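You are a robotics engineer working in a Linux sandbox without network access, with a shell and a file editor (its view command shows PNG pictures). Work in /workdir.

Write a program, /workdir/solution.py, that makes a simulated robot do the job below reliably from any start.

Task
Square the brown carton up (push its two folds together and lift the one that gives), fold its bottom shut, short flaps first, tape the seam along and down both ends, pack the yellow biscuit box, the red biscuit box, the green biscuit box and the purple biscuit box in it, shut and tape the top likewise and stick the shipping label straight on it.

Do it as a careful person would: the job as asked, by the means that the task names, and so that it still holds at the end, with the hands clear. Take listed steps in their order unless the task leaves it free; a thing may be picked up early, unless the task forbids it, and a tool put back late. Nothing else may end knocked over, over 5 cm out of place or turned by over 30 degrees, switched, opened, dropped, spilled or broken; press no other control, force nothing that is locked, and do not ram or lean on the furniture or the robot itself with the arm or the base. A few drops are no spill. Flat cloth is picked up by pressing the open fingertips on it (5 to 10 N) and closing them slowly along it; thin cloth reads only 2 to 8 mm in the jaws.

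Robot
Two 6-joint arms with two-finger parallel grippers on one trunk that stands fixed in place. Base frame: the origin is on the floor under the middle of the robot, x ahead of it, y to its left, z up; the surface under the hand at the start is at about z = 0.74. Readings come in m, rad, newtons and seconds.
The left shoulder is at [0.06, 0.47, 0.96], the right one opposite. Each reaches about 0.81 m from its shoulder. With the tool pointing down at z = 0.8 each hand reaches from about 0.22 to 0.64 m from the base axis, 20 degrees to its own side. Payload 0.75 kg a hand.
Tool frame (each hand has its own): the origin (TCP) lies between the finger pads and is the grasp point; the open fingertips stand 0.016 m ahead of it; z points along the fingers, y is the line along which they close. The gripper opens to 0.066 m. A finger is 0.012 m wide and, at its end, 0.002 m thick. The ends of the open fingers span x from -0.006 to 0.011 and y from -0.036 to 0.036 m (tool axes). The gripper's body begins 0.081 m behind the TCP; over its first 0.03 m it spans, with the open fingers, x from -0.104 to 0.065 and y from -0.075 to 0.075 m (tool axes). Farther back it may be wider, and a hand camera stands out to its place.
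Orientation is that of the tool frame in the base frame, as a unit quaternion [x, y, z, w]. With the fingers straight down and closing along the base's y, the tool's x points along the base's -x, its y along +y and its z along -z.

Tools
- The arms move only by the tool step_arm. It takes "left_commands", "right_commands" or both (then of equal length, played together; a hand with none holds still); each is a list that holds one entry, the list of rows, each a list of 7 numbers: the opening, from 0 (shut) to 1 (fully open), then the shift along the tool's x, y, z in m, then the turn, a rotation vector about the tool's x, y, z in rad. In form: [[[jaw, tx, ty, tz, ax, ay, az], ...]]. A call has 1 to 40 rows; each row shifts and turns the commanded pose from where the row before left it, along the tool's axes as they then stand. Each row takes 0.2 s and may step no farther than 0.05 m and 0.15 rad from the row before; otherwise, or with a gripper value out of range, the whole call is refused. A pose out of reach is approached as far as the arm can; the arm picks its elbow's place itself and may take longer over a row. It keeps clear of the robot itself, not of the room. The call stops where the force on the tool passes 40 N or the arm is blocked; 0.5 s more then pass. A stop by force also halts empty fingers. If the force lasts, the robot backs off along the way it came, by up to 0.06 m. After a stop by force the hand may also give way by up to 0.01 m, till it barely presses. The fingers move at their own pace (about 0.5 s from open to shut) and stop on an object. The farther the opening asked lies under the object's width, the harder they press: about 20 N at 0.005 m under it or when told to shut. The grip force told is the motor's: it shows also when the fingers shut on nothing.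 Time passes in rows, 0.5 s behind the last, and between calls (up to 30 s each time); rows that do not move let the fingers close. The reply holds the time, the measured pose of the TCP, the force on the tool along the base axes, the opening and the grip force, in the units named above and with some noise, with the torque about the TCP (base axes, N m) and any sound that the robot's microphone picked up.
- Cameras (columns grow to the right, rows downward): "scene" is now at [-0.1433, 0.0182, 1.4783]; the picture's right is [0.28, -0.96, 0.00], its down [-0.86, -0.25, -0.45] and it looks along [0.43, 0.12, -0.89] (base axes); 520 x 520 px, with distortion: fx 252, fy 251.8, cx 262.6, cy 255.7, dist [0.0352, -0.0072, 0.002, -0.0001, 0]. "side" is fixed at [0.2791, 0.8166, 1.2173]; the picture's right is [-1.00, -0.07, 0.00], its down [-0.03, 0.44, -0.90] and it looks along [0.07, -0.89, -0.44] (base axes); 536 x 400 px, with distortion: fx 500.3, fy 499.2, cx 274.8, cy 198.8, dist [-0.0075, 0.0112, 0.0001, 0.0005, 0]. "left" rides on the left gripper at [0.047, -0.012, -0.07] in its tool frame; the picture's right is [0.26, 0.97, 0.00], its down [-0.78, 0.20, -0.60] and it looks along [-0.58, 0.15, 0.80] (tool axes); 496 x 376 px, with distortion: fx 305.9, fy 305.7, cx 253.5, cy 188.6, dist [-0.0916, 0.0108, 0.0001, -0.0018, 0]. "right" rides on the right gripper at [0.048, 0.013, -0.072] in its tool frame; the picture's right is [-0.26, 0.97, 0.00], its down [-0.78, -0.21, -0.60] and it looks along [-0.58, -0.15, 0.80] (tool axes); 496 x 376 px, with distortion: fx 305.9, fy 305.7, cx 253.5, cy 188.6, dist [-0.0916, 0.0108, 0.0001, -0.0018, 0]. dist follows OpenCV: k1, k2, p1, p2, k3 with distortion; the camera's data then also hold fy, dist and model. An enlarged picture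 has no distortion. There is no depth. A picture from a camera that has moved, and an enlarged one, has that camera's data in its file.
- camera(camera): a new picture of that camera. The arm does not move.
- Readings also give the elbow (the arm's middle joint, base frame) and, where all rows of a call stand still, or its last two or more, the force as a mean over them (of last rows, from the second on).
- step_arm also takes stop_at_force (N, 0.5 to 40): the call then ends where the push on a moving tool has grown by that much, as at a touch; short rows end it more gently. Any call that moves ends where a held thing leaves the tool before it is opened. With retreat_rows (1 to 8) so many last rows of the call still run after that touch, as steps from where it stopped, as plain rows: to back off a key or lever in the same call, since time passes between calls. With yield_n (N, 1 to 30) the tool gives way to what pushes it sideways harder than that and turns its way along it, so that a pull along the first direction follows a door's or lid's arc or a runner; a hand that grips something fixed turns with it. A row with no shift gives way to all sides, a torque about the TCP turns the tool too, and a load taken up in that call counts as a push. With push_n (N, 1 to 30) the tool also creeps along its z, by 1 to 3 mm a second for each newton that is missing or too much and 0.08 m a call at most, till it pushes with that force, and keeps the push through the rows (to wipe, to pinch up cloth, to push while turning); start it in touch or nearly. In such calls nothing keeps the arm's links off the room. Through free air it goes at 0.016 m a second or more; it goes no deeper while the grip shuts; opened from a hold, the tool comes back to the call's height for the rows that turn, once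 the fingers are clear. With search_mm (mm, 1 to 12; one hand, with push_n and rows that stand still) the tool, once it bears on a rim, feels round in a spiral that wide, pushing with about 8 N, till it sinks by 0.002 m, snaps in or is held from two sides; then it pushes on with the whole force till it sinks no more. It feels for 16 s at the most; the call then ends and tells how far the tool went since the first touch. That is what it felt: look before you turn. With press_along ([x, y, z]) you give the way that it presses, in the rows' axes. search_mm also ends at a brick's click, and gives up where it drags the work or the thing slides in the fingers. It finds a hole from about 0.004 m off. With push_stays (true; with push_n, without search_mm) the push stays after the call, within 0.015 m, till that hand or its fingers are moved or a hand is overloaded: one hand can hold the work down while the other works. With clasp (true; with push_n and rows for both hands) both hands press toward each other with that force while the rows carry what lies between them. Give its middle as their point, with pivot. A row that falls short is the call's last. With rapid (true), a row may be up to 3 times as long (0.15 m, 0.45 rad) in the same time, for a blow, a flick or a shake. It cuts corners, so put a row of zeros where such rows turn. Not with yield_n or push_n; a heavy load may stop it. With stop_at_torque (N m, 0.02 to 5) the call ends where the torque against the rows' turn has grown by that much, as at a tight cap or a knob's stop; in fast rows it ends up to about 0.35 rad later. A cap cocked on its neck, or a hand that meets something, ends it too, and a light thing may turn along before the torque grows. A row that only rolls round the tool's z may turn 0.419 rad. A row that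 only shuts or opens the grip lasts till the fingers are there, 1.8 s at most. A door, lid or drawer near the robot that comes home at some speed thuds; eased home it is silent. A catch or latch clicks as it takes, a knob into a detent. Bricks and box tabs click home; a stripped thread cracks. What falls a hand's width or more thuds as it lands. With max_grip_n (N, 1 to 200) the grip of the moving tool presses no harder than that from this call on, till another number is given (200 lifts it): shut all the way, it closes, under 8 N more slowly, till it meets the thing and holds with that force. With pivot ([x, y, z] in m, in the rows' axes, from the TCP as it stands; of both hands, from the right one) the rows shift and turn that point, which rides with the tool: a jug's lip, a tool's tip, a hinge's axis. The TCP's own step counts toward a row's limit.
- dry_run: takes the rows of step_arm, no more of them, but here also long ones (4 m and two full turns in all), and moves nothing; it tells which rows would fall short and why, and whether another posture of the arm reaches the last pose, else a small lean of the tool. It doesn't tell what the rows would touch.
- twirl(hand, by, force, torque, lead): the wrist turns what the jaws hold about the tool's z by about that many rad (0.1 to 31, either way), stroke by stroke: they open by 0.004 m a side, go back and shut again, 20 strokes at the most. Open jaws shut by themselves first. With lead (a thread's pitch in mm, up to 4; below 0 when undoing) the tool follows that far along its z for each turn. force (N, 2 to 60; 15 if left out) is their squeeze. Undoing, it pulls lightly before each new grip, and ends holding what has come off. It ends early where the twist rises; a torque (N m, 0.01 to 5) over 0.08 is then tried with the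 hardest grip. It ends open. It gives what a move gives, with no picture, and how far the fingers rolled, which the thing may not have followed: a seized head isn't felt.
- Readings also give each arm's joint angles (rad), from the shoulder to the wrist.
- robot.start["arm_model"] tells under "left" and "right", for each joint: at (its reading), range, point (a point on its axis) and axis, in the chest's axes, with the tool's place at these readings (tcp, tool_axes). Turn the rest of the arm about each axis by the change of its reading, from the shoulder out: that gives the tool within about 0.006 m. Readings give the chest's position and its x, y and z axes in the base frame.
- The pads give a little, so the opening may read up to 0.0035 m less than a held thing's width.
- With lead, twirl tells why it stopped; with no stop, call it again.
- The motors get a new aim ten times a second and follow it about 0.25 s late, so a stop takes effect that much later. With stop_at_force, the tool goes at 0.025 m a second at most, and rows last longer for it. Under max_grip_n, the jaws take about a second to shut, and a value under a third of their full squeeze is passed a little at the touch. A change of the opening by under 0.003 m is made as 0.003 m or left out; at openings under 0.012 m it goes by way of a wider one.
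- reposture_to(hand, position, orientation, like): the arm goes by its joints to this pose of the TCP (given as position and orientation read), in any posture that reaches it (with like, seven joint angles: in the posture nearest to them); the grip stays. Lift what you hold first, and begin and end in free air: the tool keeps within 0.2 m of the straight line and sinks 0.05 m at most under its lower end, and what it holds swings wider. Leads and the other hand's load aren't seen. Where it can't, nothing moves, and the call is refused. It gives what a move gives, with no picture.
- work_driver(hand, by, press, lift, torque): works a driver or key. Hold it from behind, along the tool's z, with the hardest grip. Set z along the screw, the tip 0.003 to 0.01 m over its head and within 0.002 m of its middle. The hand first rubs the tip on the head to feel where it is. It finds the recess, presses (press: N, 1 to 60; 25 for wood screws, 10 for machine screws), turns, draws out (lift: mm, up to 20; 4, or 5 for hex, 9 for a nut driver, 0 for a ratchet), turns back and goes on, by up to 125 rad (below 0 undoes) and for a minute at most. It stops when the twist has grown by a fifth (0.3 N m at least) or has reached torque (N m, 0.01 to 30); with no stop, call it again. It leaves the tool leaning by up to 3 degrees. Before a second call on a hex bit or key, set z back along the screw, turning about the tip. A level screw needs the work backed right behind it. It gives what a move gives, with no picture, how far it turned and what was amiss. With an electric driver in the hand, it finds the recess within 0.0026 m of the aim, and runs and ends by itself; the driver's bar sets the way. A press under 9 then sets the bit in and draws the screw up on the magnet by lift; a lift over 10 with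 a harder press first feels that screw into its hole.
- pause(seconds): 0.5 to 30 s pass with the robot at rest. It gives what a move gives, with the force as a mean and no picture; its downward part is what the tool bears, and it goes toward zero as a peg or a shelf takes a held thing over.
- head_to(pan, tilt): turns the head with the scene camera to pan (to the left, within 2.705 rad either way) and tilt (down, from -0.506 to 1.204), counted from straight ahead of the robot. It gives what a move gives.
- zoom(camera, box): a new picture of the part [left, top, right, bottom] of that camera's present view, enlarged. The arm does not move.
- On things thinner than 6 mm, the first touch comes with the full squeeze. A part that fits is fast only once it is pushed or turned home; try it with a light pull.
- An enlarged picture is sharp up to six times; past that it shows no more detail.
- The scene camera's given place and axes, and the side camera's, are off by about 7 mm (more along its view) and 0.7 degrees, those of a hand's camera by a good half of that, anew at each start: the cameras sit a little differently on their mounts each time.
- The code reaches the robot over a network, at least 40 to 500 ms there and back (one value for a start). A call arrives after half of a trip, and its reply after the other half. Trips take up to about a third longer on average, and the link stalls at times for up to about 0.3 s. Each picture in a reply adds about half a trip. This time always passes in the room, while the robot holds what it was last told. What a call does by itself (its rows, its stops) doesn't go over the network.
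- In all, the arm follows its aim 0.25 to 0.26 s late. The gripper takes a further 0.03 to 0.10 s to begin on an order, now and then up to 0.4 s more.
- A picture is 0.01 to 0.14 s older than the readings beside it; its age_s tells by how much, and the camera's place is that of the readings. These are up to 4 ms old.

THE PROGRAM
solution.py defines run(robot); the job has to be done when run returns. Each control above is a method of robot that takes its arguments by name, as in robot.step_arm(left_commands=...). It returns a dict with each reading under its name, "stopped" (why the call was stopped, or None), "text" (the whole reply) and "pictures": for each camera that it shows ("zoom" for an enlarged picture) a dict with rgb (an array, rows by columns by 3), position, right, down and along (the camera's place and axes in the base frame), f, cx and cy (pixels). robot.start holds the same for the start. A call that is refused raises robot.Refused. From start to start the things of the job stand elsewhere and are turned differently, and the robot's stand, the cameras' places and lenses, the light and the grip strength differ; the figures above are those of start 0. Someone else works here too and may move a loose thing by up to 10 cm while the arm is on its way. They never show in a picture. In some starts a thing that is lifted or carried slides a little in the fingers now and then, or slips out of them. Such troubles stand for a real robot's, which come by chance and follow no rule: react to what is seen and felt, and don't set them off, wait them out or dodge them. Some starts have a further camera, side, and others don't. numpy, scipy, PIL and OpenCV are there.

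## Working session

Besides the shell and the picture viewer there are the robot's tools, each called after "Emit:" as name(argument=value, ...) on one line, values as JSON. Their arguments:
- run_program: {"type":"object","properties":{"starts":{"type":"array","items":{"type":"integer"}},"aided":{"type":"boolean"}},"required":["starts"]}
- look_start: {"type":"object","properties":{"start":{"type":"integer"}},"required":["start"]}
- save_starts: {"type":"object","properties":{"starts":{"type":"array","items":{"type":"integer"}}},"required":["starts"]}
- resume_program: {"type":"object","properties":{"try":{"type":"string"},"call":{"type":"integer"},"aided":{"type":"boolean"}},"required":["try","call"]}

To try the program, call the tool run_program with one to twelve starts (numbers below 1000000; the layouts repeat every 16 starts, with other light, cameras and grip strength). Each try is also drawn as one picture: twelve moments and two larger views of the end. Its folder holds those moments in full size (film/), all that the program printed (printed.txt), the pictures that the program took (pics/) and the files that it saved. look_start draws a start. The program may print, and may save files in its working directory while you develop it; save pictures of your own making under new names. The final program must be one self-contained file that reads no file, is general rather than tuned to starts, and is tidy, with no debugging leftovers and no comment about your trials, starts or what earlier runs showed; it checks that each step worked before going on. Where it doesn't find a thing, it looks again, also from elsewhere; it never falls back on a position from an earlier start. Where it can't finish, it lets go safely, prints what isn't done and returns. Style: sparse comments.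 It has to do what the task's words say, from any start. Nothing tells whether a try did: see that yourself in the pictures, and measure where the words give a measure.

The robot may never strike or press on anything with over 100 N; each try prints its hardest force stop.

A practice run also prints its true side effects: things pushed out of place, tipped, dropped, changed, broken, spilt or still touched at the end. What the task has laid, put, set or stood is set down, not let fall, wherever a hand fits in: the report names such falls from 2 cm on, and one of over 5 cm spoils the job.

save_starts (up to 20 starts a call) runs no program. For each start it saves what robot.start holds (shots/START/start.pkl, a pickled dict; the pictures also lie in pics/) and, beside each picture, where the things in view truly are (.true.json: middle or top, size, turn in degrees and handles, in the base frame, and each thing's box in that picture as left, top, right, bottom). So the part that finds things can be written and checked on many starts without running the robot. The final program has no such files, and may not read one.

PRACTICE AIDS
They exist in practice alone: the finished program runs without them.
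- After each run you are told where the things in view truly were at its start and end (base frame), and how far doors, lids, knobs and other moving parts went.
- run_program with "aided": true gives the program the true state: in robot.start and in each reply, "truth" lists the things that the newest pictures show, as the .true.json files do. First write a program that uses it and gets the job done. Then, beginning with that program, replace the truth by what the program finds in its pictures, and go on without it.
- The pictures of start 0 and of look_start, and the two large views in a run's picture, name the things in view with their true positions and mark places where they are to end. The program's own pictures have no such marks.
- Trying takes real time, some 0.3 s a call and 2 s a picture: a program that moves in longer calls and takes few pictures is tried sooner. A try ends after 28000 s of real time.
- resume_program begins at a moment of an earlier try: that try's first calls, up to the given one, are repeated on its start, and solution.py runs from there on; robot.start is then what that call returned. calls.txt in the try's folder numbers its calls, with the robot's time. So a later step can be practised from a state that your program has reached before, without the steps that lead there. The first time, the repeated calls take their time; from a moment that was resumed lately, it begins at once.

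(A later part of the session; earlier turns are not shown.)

```bash
cd /workdir && cat src/job.py
```

```text
NOSE = np.array([0.243, 0, -0.029])
GRIP, SWING = 0.011, 41
UPSIDE_DOWN, RIGHT_WAY_UP = TABLE + WALL + FLAP, TABLE + WALL + 0.0015
GUN_WEIGHT = 3.6 * Z
# The end walls' angle, the tilt that keeps the left one off the hand, and the squeeze that the creases need.
SQUARING = ((6, 0, 8), (7.5, 0, 20), (13, 0, 19), (20, 0, 13), (30, 0, 12), (45, 0, 11), (60, 0, 9),
            (75, 3, 8), (90, 8, 7), (105, 15, 6.5), (120, 25, 6), (137, 36, 6.5))
# Ways to take a box: tilt, side tilt, yaw, offset along it and which end is which.
PACKING = ranked(lambda tilt, side, yaw, offset, end: abs(tilt - 18) + 1.2 * abs(side) + 1.2 * abs(yaw) - 600 * offset,
                 (18, 10, 25), (0, -8, 8, -15, 15), (0, -10, 10), (0.018, 0.011), (0, 180))
FETCHING = ranked(lambda tilt, side, yaw, offset, end: 0.3 * abs(tilt - 15) + 1.2 * abs(side) + 1.2 * abs(yaw) + 300 * abs(offset),
                  (15, 0, 25, 35), (0, -10, 10, -20, 20), (0, -12, 12), (0, -0.02, 0.02), (0, 180))


def leaning(outward, forward=0.0):
    """Fingers down and closing along y, the wrist leant to the left and toward the robot."""
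    return turn(Y, -forward) @ turn(X, -outward) @ DOWN


def inward(s, pitch):
    """Fingers pointing in from the left (s = 1) or right end, closing across, the camera block on top."""
    return aim([0, -s * cos(pitch), -sin(pitch)], -s * X)


def upright(R):
    return R if R[2, 0] < 0 else R @ turn(Z, 180)


def gun_grip(swing):
    """The tool in the frame of the gun, which has swung by this much from the fingers' line."""
    return frame(aim([cos(swing), 0, sin(swing)], Y), [GRIP, 0, 0]) @ frame(None, [-0.004, 0, -0.012])


def carrying(lean):
    return frame(turn(Z, 25) @ leaning(0, lean), [0.34, -0.43, 1.13])


def gun_at(C, y, z, lean, x=0.0):
    """The gun travelling toward the carton's right end with its roller's middle at (x, y, z)."""
    G = np.column_stack([[0, -sin(lean), -cos(lean)], [0, cos(lean), -sin(lean)], X])
    return C @ frame(G, np.array([x, y, z]) - G @ ROLLER)


def body(C, flaps=0.0):
    """The standing carton as a block, with this much of its flaps above C."""
    return part(C, [0, 0, (TABLE - C[2, 3] + flaps) / 2], [2 * WIDE + 0.006, 2 * LONG + 0.006, C[2, 3] - TABLE + flaps])


def squeeze(T, force):
    """Both hands' push toward each other along the y of T."""
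    return {hand: -s * force * T[:3, 1] for hand, s in SIGNS}


def above_end(C):
    return lambda s, up, tilt: C @ tip_at([0.005, s * (LONG + 0.0015), up], leaning(0, tilt))


def pincer(pitch, yaw, depth):
    """Fingertips at the origin, closing up and down."""
    R = turn(Z, yaw) @ aim([cos(pitch), 0, -sin(pitch)], Z)
    return tip_at(depth * unit(R[:, 2] * [1, 1, 0]), R)


def dabber(L, x, z):
    return L @ tip_at([x, 0, z], upright(aim([-cos(60), 0, -sin(60)], Y)))


def hold(grip):
    """A box in the tool's frame once it has lined up with the pads."""
    B = inv(grip)
    return frame(aim(B[:3, 2] * [1, 0, 1], np.sign(B[1, 1]) * Y), B[:3, 3] * [1, 0, 1])


def descent(T):
    return [shifted(T, 0.07 * Z - 0.02 * T[:3, 2]), shifted(T, 0.025 * Z), T]


def has_room(hand, T, others):
    return (max(map(slack, postures(hand, T)), default=-1) > 0.04 and gap(hand_points(T, 1), others) > 0.004
            and gap(at(T, BODY), others) > 0.012 and best_posture(hand, descent(T))[0] > 0.04)


def grips(box, others, ways):
    """The hands that can take a box, each with its pose in the box's frame, best first."""
    hands = sorted(HANDS, key=lambda h: np.linalg.norm(box.T[:3, 3] - SHOULDER[h]))
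    for tilt, side, yaw, offset, end in ways:
        depth = 0.0135 + 0.0002 * abs(side)
        grip = frame(turn(Z, end)) @ tip_at([offset, 0, box.half[2] - depth], turn(Z, yaw) @ turn(X, side) @ leaning(0, tilt))
        yield from ((hand, grip) for hand in hands if has_room(hand, box.T @ grip, others))


class Moves:
    """The hands' movements; with a rehearsal for a rig, they are only thought through."""

    def __init__(self, rig, sight):
        self.rig, self.sight, self.grip, self.notch, self.plans = rig, sight, gun_grip(SWING), 0.0005, {}

    def trial(self, floor):
        trial = copy.copy(self)
        trial.rig = Rehearsal(self.rig, floor)
        trial.sight = Foresight(trial.rig, self.sight)
        return trial

    def rating(self, step, choice, floor=0.0):
        """How much room a step leaves, less something for each box in its way; no lower than floor."""
        trial = self.trial(floor)
        try:
            step(trial, *choice)
        except Failed:
            return floor
        return trial.rig.rating - 0.1 * len(trial.rig.in_the_way)

    def choose(self, step, choices):
        """The choice with the best rating, and that rating; early ones are preferred."""
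        best, merit, handicap = None, self.rig.floor, 0.0
        for choice in choices:
            handicap += 0.006 * (merit > 0.2)
            if merit + handicap >= 0.9:
                break
            value = self.rating(step, choice, merit + handicap) - handicap
            if value > merit + 1e-6:
                best, merit = choice, value
        self.note(f"rated {step.__name__} {merit:.2f}", best)
        if best is None:
            raise Failed("the hands have no room for it")
        return best, merit

    def plan(self, step, choices):
        """Choose, but keep to an earlier plan as long as it holds."""
        key = step.__qualname__, len(choices)
        choice, promise = self.plans.get(key, (None, 0))
        least = max(0.4, promise - 0.15, self.rig.floor)
        if not (choice and any(all(map(np.allclose, choice, c)) for c in choices) and self.rating(step, choice, least) > least):
            self.plans[key] = self.choose(step, choices)
        return self.plans[key][0]

    def perform(self, step, choices):
        return step(self, *self.choose(step, choices)[0])

    def both(self, pose, *steps, **options):
        """Play pose(s, *step) with the left hand (s = 1) and the right."""
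        return self.rig.move(*[[pose(s, *np.atleast_1d(step)) for step in steps] for _, s in SIGNS], **options)

    def enter_both(self, pose, *steps):
        for hand, s in SIGNS:
            self.rig.enter(hand, [pose(s, *np.atleast_1d(step)) for step in steps])

    def jaws(self, width, rest=1):
        self.rig.move(jaw={h: width for h in HANDS}, rest=rest)

    def pinch_both(self):
        self.jaws(0, rest=2)
        self.note("pinched")
        for hand in HANDS:
            self.rig.check_grip(hand, "flap", 0.001, 0.005)

    def note(self, *what):
        pass

    def lift_off(self, hand):
        self.rig.go(hand, push=np.zeros(3))
        self.rig.go(hand, shifted(self.rig.goal(hand), 0.04 * Z), speed=0.1)

    def drag(self, F, goal, x, bulge):
        """Press two fingertips on the flat carton and slide it to goal."""
        rig, offset = self.rig, {1: 0 * Z, -1: 0 * Z}

        def carton(share):
            return shifted(blend(F, goal, share), bulge * sin(180 * share) * Y)

        def finger(s, share, up=0.0):
            T = carton(share)
            return tip_at(at(T, [x, 0.095 * s - 0.017, 0.007 + up]) + offset[s], T[:3, :3] @ leaning(6 * s, 6))

        for share in (1, 0.7, 0.4):
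            rig.fits(part(carton(share), [0, -WIDE, 0.005], [0.227, 0.325, 0.01]))
        self.jaws(0, rest=0)
        self.enter_both(finger, (0, 0.07), 0, 0.5, 1, (1, 0.07))
        self.both(finger, (0, 0.018), speed=0.08, rest=1)
        rig.settle(*HANDS, within=0.002)
        self.sight.confirm("carton")
        self.both(finger, (0, 0.006), speed=0.03, rest=1)
        rig.feel(*HANDS)
        offset = {s: (rig.tip(hand)[2] - TABLE - 0.007) * Z for hand, s in SIGNS}
        self.both(finger, 0, speed=0.015, push=dict.fromkeys(HANDS, -7 * Z), rest=1)
        wanted = {s: at(finger(s, 1), TIP * Z) - rig.lag(hand) for hand, s in SIGNS}
        self.both(finger, 0.25, 0.5, 0.75, 1, speed=0.05, spin=0.25, rest=1)
        for _ in range(3):
            short = {s: (wanted[s] - rig.tip(hand)) * [1, 1, 0] for hand, s in SIGNS}
            self.note("short", 1000 * short[1][:2], 1000 * short[-1][:2], 1000 * offset[1][2], 1000 * offset[-1][2])
            if max(map(np.linalg.norm, short.values())) < 0.0015:
                break
            offset = {s: offset[s] + np.clip(short[s], -0.008, 0.008) for s in short}
            self.both(finger, 1, speed=0.03, rest=1)
        offset = {s: offset[s] * Z for s in offset}
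        self.both(finger, (1, 0.015), speed=0.05, push=dict.fromkeys(HANDS, 0 * Z))
        self.both(finger, (1, 0.07))

    def square(self, F, start, travel, x, forward):
        """Push the two folds together, lift the right one and take the end walls well past upright; it moves right by travel."""
        rig, table, shut = self.rig, {1: 0.0, -1: 0.0}, start < 10

        def fold(s, angle, tilt=0.0, back=0.0, up=0.0):
            y, z = s * back - LONG - travel * (cos(start) - cos(min(angle, 90))), table[s] + up + 0.003
            if s > 0:
                R = leaning(max(34, angle - tilt - 45), forward)
                return F @ tip_at([x, y + 2 * LONG * cos(tilt), z + 2 * LONG * sin(tilt) - (0.003 if angle < 30 else 0.0015)], R, -0.0015)
            return F @ tip_at([0, y - 2 * WIDE * cos(angle - tilt), z + 2 * WIDE * sin(angle - tilt) + self.notch], leaning(-max(14, tilt + 8)), -0.033)

        def tips():
            return np.array([at(inv(F) @ rig.pose(hand), [0, side, TIP]) for hand, side in zip(HANDS, (-0.0015, -0.033))])

        def diagonal(angle):
            return 2 * np.array([0, LONG + WIDE * cos(angle), -WIDE * sin(angle)])

        def press(angle, tilt, force):
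            """Returns by how much the fingertips are nearer to each other than the folds should be."""
            along, down = F[:3, :3] @ turn(X, tilt) @ unit(diagonal(angle)), Z * (tilt > 0)
            self.both(fold, (angle, tilt), speed=0.05, push={"left": -force * along - down - 3 * Z * (angle < 30), "right": force * along - down})
            if angle in (30, 75, 137): self.note(f"{angle}")
            return np.linalg.norm(diagonal(angle)) - np.linalg.norm(np.subtract(*tips()))

        def withdraw(angle, tilt):
            self.both(fold, (angle, tilt, 0.015, 0.002), speed=0.04, push=squeeze(F, 0))
            self.both(fold, (angle, tilt, 0.04, 0.05), speed=0.1)
            rig.park()

        rig.move(jaw={"left": 0, "right": 1})
        self.enter_both(fold, (start, 0, 0.012, 0.1), (start, 0, 0.012))
        self.both(fold, (start, 0, 0.012, 0.018), speed=0.08, rest=1)
        rig.settle(*HANDS, within=0.002)
        self.sight.confirm("carton")
        if shut:
            rig.move(fold(1, 0, 0, 0.012, 0.008), fold(-1, 0, 0, 0.012, 0.003), speed=0.03, rest=1)
            rig.feel(*HANDS)
            table = dict(zip(table, tips()[:, 2]))
            self.note("felt", 1000 * tips()[:, 2])
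        self.both(fold, (start, 0, 0.01), speed=0.015, push={"left": -3 * Z * shut, "right": 0 * Z}, rest=1)
        rig.settle(*HANDS[shut:], within=0.0007)
        play = press(start, 0, 5)
        for stage in [stage for stage in SQUARING if stage[0] > start + 1]:
            ahead = press(*stage) - play
            self.note("ahead", stage[0], 1000 * ahead)
            if shut and 30 <= stage[0] <= 60 and not -0.55 * (0.334 - np.linalg.norm(diagonal(stage[0]))) < ahead < 0.015:
                self.notch = np.clip(self.notch - 0.0013 * np.sign(ahead), -0.002, 0.002)
                press(start, 0, 3)
                withdraw(start, 0)
                raise Failed("the carton did not open")
        rig.pause(6)
        for stage in ((120, 21, 4), (105, 11, 2), (90, 3, 0)):
            press(*stage)
        rig.fits(part(F, [0, -travel * cos(start), 0.07], [0.227, 0.21, 0.14]))
        withdraw(90, 3)
        return F @ frame(None, [0, -travel * cos(start), 0])

    def stand(self, K, C, pitch=41):
        """Take the lying carton by the short flaps at its near end and stand it with that end up."""
        rig = self.rig
        end = C @ frame(np.column_stack([Y, X, -Z]), [0, 0, -WALL / 2])
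        R = aim([0, -cos(pitch), sin(pitch)], X)
        R = R if R[1, 0] < 0 else R @ turn(Z, 180)

        def carton(share, up):
            T = blend(K, end, share)
            if up:
                T[2, 3] = TABLE + up + (end[2, 3] - TABLE) * sin(90 * share) + 0.07 * cos(90 * share) + 0.02 * sin(180 * share)
            return T

        def pinch(s, share, back=0.0, up=0.0):
            return carton(share, up) @ tip_at(np.array([s * (LONG + 0.0015), 0.0022 * (pitch - 36), -0.094]) - back * R[:, 2], R)

        way = [(v, 0, 0.012) for v in np.linspace(0, 1, 12)] + [(1,)]
        self.jaws(0.7, rest=0)
        self.enter_both(pinch, (0, 0.06, 0.07), (0, 0.042), (0,), *way)
        self.sight.confirm("carton")
        self.both(pinch, (0, 0.042), rest=1)
        rig.settle(*HANDS, within=0.002)
        self.both(pinch, (0,), speed=0.06, rest=1)
        self.pinch_both()
        for share in np.linspace(0, 1, 6):
            rig.fits(part(carton(share, 0.012), [0, 0, (end[2, 3] - TABLE - 0.1135) / 2], [0.206, 0.14, end[2, 3] - TABLE + 0.1135]))
        self.both(pinch, *way[:-1], speed=0.1)
        self.both(pinch, (1,), speed=0.03, rest=1)
        self.jaws(0.6, rest=2)
        self.both(above_end(C), (0.07, -35), (0.11, -10), speed=0.12)
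        rig.park()

    def flare(self, C, start):
        """While the left hand holds the carton down, bend its far flap outward to make room for packing."""
        rig = self.rig

        def pinch(angle, back=0.0):
            R = upright(inward(-1, 45))
            return C @ frame(turn(Y, angle), [WIDE, 0, 0]) @ tip_at(np.array([0.0015, -0.035, 0.05]) - back * R[:, 2], R)

        bend = [pinch(a) for a in np.linspace(start, 75, 7)]
        grasp = [above_end(C)(1, up, tilt) for up, tilt in ((0.11, -20), (0.048, -20))]
        rig.move(jaw={"left": 0.6, "right": 0.5})
        rig.enter("left", grasp)
        rig.enter("right", [pinch(start, 0.05)] + bend + [pinch(40, 0.05)])
        rig.settle(*HANDS, within=0.002)
        self.sight.confirm("carton")
        rig.move(grasp[1], bend[0], speed=0.06, rest=1)
        self.pinch_both()
        rig.fits(part(C, [0.03, 0, 0.03], [0.2, 0.206, 0.07]))
        rig.move(push={"left": -10 * Z})
        rig.go("right", bend, spin=0.4, rest=1)
        self.note("bent")
        rig.pause(15)
        rig.go("right", [pinch(55), pinch(40)], spin=0.4, rest=1)
        rig.move(jaw={"left": 0.6, "right": 0.4}, push={"left": 0 * Z}, rest=2)
        rig.move(grasp[0], pinch(40, 0.05), speed=0.1)
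        rig.park()

    def short_flaps(self, C):
        """Fold both short flaps far in and hold them until their creases have set."""
        def finger(s, angle, r=0.046, up=0.0):
            p = [0.013, s * (LONG + 0.0015 - r * sin(angle)), r * cos(angle) - 0.0035 + up]
            return C @ tip_at(p, leaning(s * np.interp(angle, (30, 80, 100, 140), (12.5, 17, 17, 12.5)), 8))

        self.jaws(0, rest=0)
< truncated lines 324-378 >
        rig.move(jaw={"left": 0.65}, rest=1)
        rig.go("left", path[3], push=-18 * Z, rest=1)
        self.note("pressed")

    def gun_way(self, G, steps=((0, 8), (10, 7), (20, 5), (30, 4), (40, 2), (50, 1))):
        """From the grip on the lying gun up an arc about its nose; steps pair its rise with the hand's lean."""
        grip = np.array([GRIP, 0, 0])
        return [G @ frame(leaning(0, lean), NOSE + turn(Y, rise) @ (grip - NOSE) - leaning(0, lean) @ PINCH) for rise, lean in steps]

    def take_gun(self, G):
        """Lift the gun so that it hangs from the fingers."""
        rig = self.rig
        way = self.gun_way(G)
        rig.move(jaw={"right": 0.7})
        rig.enter("right", [shifted(way[0], 0.12 * Z)] + way)
        rig.place(right=shifted(way[0], 0.04 * Z), within=0.002)
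        self.sight.confirm("gun")
        for name in GUN_PIECES:
            rig.room.pop(name, None)
        rig.place(right=way[0], speed=0.08)
        rig.go("right", way[0], jaw=0, rest=2)
        rig.check_grip("right", "tape gun", 0.017, 0.026)
        rig.load["right"] = gun_blocks(inv(way[0]) @ G)[:1]
        del self.sight.seen["gun"]
        rig.go("right", way, speed=0.08, push=GUN_WEIGHT / 2)
        high = [way[-1][0, 3] - 0.06, way[-1][1, 3], 1.06]
        rig.go("right", [frame(G[:3, :3] @ DOWN, high)], speed=0.08, push=GUN_WEIGHT, rest=2)
        self.note("hanging")
        rig.go("right", carrying(25), speed=0.1, spin=0.4)
        self.swing_gun()

    def swing_gun(self):
        """Lean the hand over until the gun's weight has swung it to the fingers' near side."""
        over = SWING + 26
        for _ in range(4):
            self.rig.go("right", [carrying(over), carrying(SWING)], speed=0.1, spin=0.4, rest=2)
            self.grip = self.grip_on_gun(gun_grip(10), (-30, -5, 15, 31))
            if self.short_of_swing() < 2 or over == 88:
                break
            over = min(over + 0.8 * self.short_of_swing() + 1, 88)
        self.note("swung")
        if self.short_of_swing() > 12:
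            raise Failed("the tape gun is jammed in the fingers")

    def short_of_swing(self):
        return SWING - degrees(atan2(self.grip[0, 0], self.grip[0, 2]))

    def return_gun(self, G):
        """Lean the gun forward, stand it on its nose and lay it down."""
        rig = self.rig
        way = self.gun_way(G, ((55, SWING + 32), (50, SWING + 20), (45, 45), (40, 25), (30, 12), (20, 8), (10, 8), (0, 8)))
        high = shifted(way[0], 0.11 * Z)
        rig.go("right", [frame(G[:3, :3] @ leaning(0, SWING), high[:3, 3]), high], speed=0.1, spin=0.4, rest=2)
        self.note("swung back")
        rig.go("right", way[0], speed=0.08, rest=1)
        rig.load["right"] = gun_blocks(inv(way[-1]) @ G)[:1]
        self.note("nose")
        rig.go("right", way[:4], speed=0.08, spin=0.4, push=GUN_WEIGHT / 2, rest=1)
        self.note("half")
        rig.go("right", way[4:], speed=0.08, push=np.zeros(3), rest=1)
        self.note("laid")
        rig.move(jaw={"right": 0.8}, rest=1)
        rig.load["right"] = []
        rig.room.update(zip(GUN_PIECES, gun_blocks(G)))
        rig.go("right", shifted(rig.goal("right"), 0.13 * Z))

    def hold_aside(self, C, pitch=36, yaw=55, roll=0):
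        """Pin the carton down by its near edge, clear of the seam."""
        rig = self.rig
        path = [C @ tip_at([-0.042, 0.02, z], upright(turn(Z, yaw) @ inward(1, pitch)) @ turn(Z, roll)) for z in (0.04, 0.008, 0.003)]
        self.lift_off("left")
        rig.move(jaw={"left": 0})
        rig.enter("left", path)
        rig.settle("left", within=0.002)
        rig.go("left", path[1], speed=0.05)
        rig.go("left", path[2], push=-22 * Z, rest=1)
        self.note("pinned")

    def grip_on_gun(self, grip, swings=(0,)):
        self.rig.check_grip("right", "tape gun", 0.017, 0.03)
        H = self.sight.held_gun(grip, swings)
        self.rig.load["right"] = gun_blocks(inv(H))
        return H

    def roll(self, C, H, *steps, **options):
        self.rig.go("right", [gun_at(C, *step) @ H for step in steps], **{"speed": 0.04, "rest": 1, **options})
        self.note(f"{np.round(steps[-1], 3)}")

    def poise(self, C, *steps, **options):
        """Carry the gun through free air, see how it hangs and set its roller right; returns the grip."""
        H = self.grip
        self.rig.go("right", [gun_at(C, *step) @ H for step in steps], **{"speed": 0.1, "spin": 0.5, "rest": 1, **options})
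        H = self.grip = self.grip_on_gun(H)
        self.rig.place(right=gun_at(C, *steps[-1]) @ H, speed=0.06, within=0.002)
        self.note(f"poised {steps[-1]}")
        return H

    def roll_to(self, C, H, y, z, lean, x, height):
        """Roll along an end wall from where the pressed roller is seen to be until it is at this height."""
        seen = at(inv(C) @ self.rig.pose("right") @ inv(self.sight.held_gun(H)), ROLLER)[2]
        z += height - np.clip(seen, z - 0.022, z + 0.006)
        self.roll(C, H, (y, z, lean, x))
        return z

    def tack(self, C):
        H = self.poise(C, (-0.16, 0.07, -12), (-0.04, 0.045, -10))
        self.roll(C, H, (-0.025, 0.03, -10), (-0.025, 0.016, -8, 0.002))
        self.roll(C, H, (-0.025, 0.012, -8, 0.002), push=-4 * Z)
        self.roll(C, H, (-0.085, 0.012, -8, 0.004))
        self.roll(C, H, (-0.085, 0.03, -10), push=GUN_WEIGHT)
        self.roll(C, H, (-0.15, 0.09, -20), speed=0.08)

    def strip(self, C):
        """Lay one strip up the left end, along the seam and down the right end, and cut it; returns whether it ran unbroken."""
        rig, along, heard = self.rig, C[:3, 1], []
        self.grip = self.grip_on_gun(self.grip)
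        if self.short_of_swing() > 5:
            self.swing_gun()
            self.poise(C, (-0.16, 0.09, -20))
        self.poise(C, (0, 0.07, -20), (0.145, 0.05, -20))
        H = self.poise(C, (0.145, 0, -15), (0.135, -0.034, -8, 0.004), speed=0.06)
        self.roll(C, H, *[(y, -0.034, lean, 0.004) for y, lean in ((0.1, -4), (0.08, 0), (0.06, 3))])
        rig.listen()
        z = self.roll_to(C, H, 0.06, -0.034, 3, 0.005, -0.008)
        heard.append(rig.listen())
        if "rip" not in heard[0]:
            self.roll(C, H, (0.1, z, -4, 0.005), (0.052, z, 3, 0.005))
            heard[0] += rig.listen()
        H = self.poise(C, (0.115, z, -6), (0.12, 0.03, -8), (0.1, 0.035, -8), speed=0.05)
        self.roll(C, H, (0.092, 0.028, -6, 0.002), (0.092, 0.012, -4, 0.002), push=-6 * Z)
        self.roll(C, H, (-0.09, 0.012, -10, 0.005))
        self.roll(C, H, (-0.095, 0.028, -15), push=GUN_WEIGHT)
        heard.append(rig.listen())
        self.poise(C, (-0.105, 0.038, -40), (-0.112, 0.038, -60), (-0.122, 0.034, -80))
        H = self.poise(C, (-0.13, 0.022, -80), (-0.13, -0.006, -80, -0.003), speed=0.06)
        y = -0.115
        for _ in range(4):
            rig.move(right=gun_at(C, y, -0.006, -80, -0.003) @ H, push={"right": GUN_WEIGHT + 6 * along, "left": -22 * Z - 4 * along}, speed=0.04, rest=1)
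            self.note(f"bear {y:.3f}")
            ahead = -rig.lag("right") @ along
            if ahead < 0.003:
                break
            y += ahead
        z = self.roll_to(C, H, y, -0.006, -80, -0.005, -0.034)
        heard.append(rig.listen())
        rig.move(right=gun_at(C, y - 0.025, z + 0.002, -80) @ H, push={"right": GUN_WEIGHT, "left": -22 * Z}, speed=0.04)
        self.roll(C, H, (-0.2, 0.03, -55), speed=0.08)
        self.roll(C, H, (-0.17, 0.09, -25), speed=0.1)
        return all("rip" in sounds and "snap" not in sounds for sounds in heard)

    def slide(self, C, goal):
        """Clasp the end walls between the open fingertips and slide the carton to goal."""
        def clasp(s, share, back=0.0, up=0.0):
            return blend(C, goal, share) @ tip_at([0.018, s * (LONG + 0.002 + back), up - 0.016], upright(inward(s, 9)))

        self.jaws(0.9, rest=0)
        self.enter_both(clasp, (0, 0.03, 0.08), (0, 0.02), 0, 0.5, 1, (1, 0.03, 0.06))
        self.sight.confirm("carton")
        self.both(clasp, (0, 0.02), speed=0.1, rest=1)
        self.rig.settle(*HANDS, within=0.002)
        self.both(clasp, 0, speed=0.04, push=squeeze(C, 10), rest=1)
        for share in (0.5, 1):
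            self.rig.fits(body(blend(C, goal, share)))
        self.both(clasp, 0.25, 0.5, 0.75, 1, speed=0.08, spin=0.3, push=squeeze(goal, 10), rest=1)
        self.both(clasp, (1, 0.02), speed=0.05, push=squeeze(goal, 0))
        self.both(clasp, (1, 0.04, 0.03))

    def lay_down(self, C, x, pitch, spare):
        """Clasp the end walls between three fingertips and tip the carton onto its far wall, its middle at x and spare above the table."""
        def carton(share, up=0.0):
            z = TABLE + up + (WIDE + 0.0035) * sin(90 * share) + (WALL / 2 + FLAP) * cos(90 * share)
            return flat(C[0, 3] + share * (x - C[0, 3]), C[1, 3], z, yaw_of(C)) @ frame(turn(Y, 90 * share))

        def clasp(s, share, back=0.0, up=0.0):
            B = carton(share, up)
            R = C[:3, :3] @ turn(Y, 0 if s > 0 else 90 * share - 45) @ upright(inward(s, pitch))
            return tip_at(at(B, [-0.054 if s > 0 else -0.041, s * (LONG + 0.002 + back), 0.005]), R)

        roll = [(v, 0, min(0.008, 0.04 * v, spare + 0.04 * (1 - v))) for v in np.linspace(0, 1, 11)]
        self.rig.move(jaw={"left": 0, "right": 0.75})
        self.enter_both(clasp, (0, 0.03, 0.06), (0, 0.02), *roll, (1, 0.03, 0.06))
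        self.sight.confirm("carton")
        self.both(clasp, (0, 0.02), speed=0.1, rest=1)
        self.rig.settle(*HANDS, within=0.002)
        self.both(clasp, 0, speed=0.04, push=squeeze(C, 11), rest=1)
        self.note("clasped")
        for share in (0.3, 0.6, 1):
            self.rig.fits(part(carton(share), [0, 0, -FLAP / 2], [0.14, 0.206, WALL + FLAP]))
        self.both(clasp, *roll[1:], speed=0.08, spin=0.4, rest=1)
        self.note("rolled")
        self.both(clasp, (1, 0.02, spare), speed=0.05, push=squeeze(C, 0))
        self.both(clasp, (1, 0.04, 0.08))

    def pick(self, name, hand, grip):
        rig, box = self.rig, self.rig.room[name]
        way = descent(box.T @ grip)
        self.rig.park(OTHER[hand])
        rig.go(hand, jaw=1.0)
        rig.enter(hand, way)
        self.sight.confirm(name, 0.012)
        rig.place(**{hand: way[1]}, speed=0.1)
        box = self.sight.between_fingers(hand, box)
        way = descent(box.T @ grip)
        del rig.room[name], self.sight.seen[name]
        rig.go(hand, way[1:], speed=0.05, rest=1)
        rig.go(hand, jaw=0, rest=1)
        self.note(f"gripped {name}")
        rig.check_grip(hand, f"{name} box", 2 * box.half[1] - 0.006, 2 * box.half[1] + 0.004)
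        rig.load[hand], self.taken_at = [Block(hold(grip), 2 * box.half, name)], box.T @ inv(hold(grip))
        rig.go(hand, way[::-1], speed=0.1)

    def put_down(self, hand, T):
        """Set the held box down on the table with the hand at T."""
        rig, (box,) = self.rig, self.rig.load[hand]
        way = descent(shifted(T, (TABLE + 0.002 - at(T, box.points())[:, 2].min()) * Z))
        rig.enter(hand, way)
        rig.settle(hand, within=0.002)
        rig.check_grip(hand, f"{box.colour} box", 0.025, 0.055)
        rig.go(hand, way, speed=0.08, rest=1)
        rig.go(hand, jaw=1.0, rest=1)
        rig.load[hand] = []
        rig.go(hand, way[::-1], speed=0.1)

    def put_in(self, hand, C, ys, floor, lean):
        """Lower the held box at the first of ys, slide it through the others and let go."""
        rig, (box,) = self.rig, self.rig.load[hand]

        def held(y, up=0.0):
            R = C[:3, :3] @ turn(Z, 60 * y) @ turn(X, 400 * y) @ leaning(0, lean)
            P = box.points() @ R.T
            middle = at(C, [0.017, y, 0]) - (R @ box.T[:3, 3] @ C[:3, 0]) * C[:3, 0] - TIP * (R[:, 2] @ C[:3, 1]) * C[:3, 1]
            return frame(R, [*middle[:2], TABLE + floor + 0.003 + up - P[:, 2].min()])

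        def shaft(y):
            inner = np.clip(y, -0.03, 0.03)
            return [held(inner, 0.18 - floor), held(inner, 0.06), held(y, 0.02), held(y)]

        way = shaft(ys[0]) + [held(y) for y in ys[1:]]
        rig.enter(hand, way)
        rig.settle(hand, within=0.002)
        rig.check_grip(hand, f"{box.colour} box", 0.025, 0.055)
        rig.go(hand, way, speed=0.08, rest=1)
        self.note("down")
        rig.go(hand, jaw=(2 * box.half[1] + 0.0107) / 0.066, rest=1)
        rig.load[hand] = []
        rig.go(hand, shaft(ys[-1])[::-1], speed=0.1)

    def peel(self, L, pitch, yaw):
        """Pinch the label's free end and lift it off the feeder."""
        rig = self.rig
        way = [L @ flat(-0.033 - back, 0, up, 0) @ pincer(pitch, yaw, depth) for back, up, depth in
               ((0, 0.005, -0.035), (0, 0.005, 0), (0.01, 0.022, 0), (0.03, 0.07, 0))]
        rig.go("left", jaw=0.45)
        rig.room["shut carton"] = rig.room["carton"]
        rig.enter("left", way)
        self.sight.confirm("feeder")
        rig.room.pop("label", None)
        rig.settle("left")
        rig.go("left", way[1], speed=0.05, rest=1)
        rig.go("left", jaw=0, rest=2)
        rig.go("left", way[2:], speed=0.035, rest=1)
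        del rig.room["shut carton"]
        self.note("peeled")

    def lay_label(self, goal, pitch, yaw):
        """Lower the label about its far end, pin that down with the right hand and let go."""
        rig = self.rig

        def pinch(rise, up=0.0, depth=0.0):
            return aimed @ flat(0.045 - 0.078 * cos(rise), 0, 0.078 * sin(rise) + up, 0) @ pincer(pitch - 5, yaw, depth)

        aimed = goal
        rig.enter("left", [pinch(32, 0.015), pinch(7), pinch(7, 0.06, -0.09)])
        rig.settle("left")
        hanging = goal @ frame(None, [0.045, 0, 0.015]) @ frame(turn(Y, 32)) @ frame(None, [-0.045, 0, 0])
        try:
            aimed = hanging @ inv(self.sight.loose_label(hanging, (0.005, 0.005, 5))) @ goal
        except Failed:
            if self.sight.on_feeder():
                raise
        rig.go("right", jaw=0.45)
        rig.enter("right", [dabber(goal, 0.06, 0.06), dabber(goal, 0.028, 0)])
        rig.place(left=pinch(32, 0.015))
        rig.go("left", [pinch(rise) for rise in (32, 25, 18, 12, 7)], speed=0.03, rest=1)
        self.note("laid")
        rig.place(right=dabber(goal, 0.028, 0.015), speed=0.1)
        rig.go("right", dabber(goal, 0.028, 0), speed=0.03, push=-6 * Z, rest=2)
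        rig.go("left", pinch(7, 0.003), jaw=0.15, rest=1)
        rig.go("left", pinch(7, 0.006, -0.03), speed=0.03, rest=1)
        rig.go("left", pinch(7, 0.06, -0.09), speed=0.1)
        self.rig.park("left")
        for along in (0.0, -0.03):
            rig.go("right", shifted(rig.goal("right"), 0.012 * Z), speed=0.05, push=np.zeros(3))
            rig.place(right=dabber(goal, along, 0.012), speed=0.06, within=0.002)
            rig.go("right", dabber(goal, along, 0), speed=0.03, push=-6 * Z, rest=2)
        rig.go("right", shifted(rig.goal("right"), 0.05 * Z), speed=0.05, push=np.zeros(3))
```

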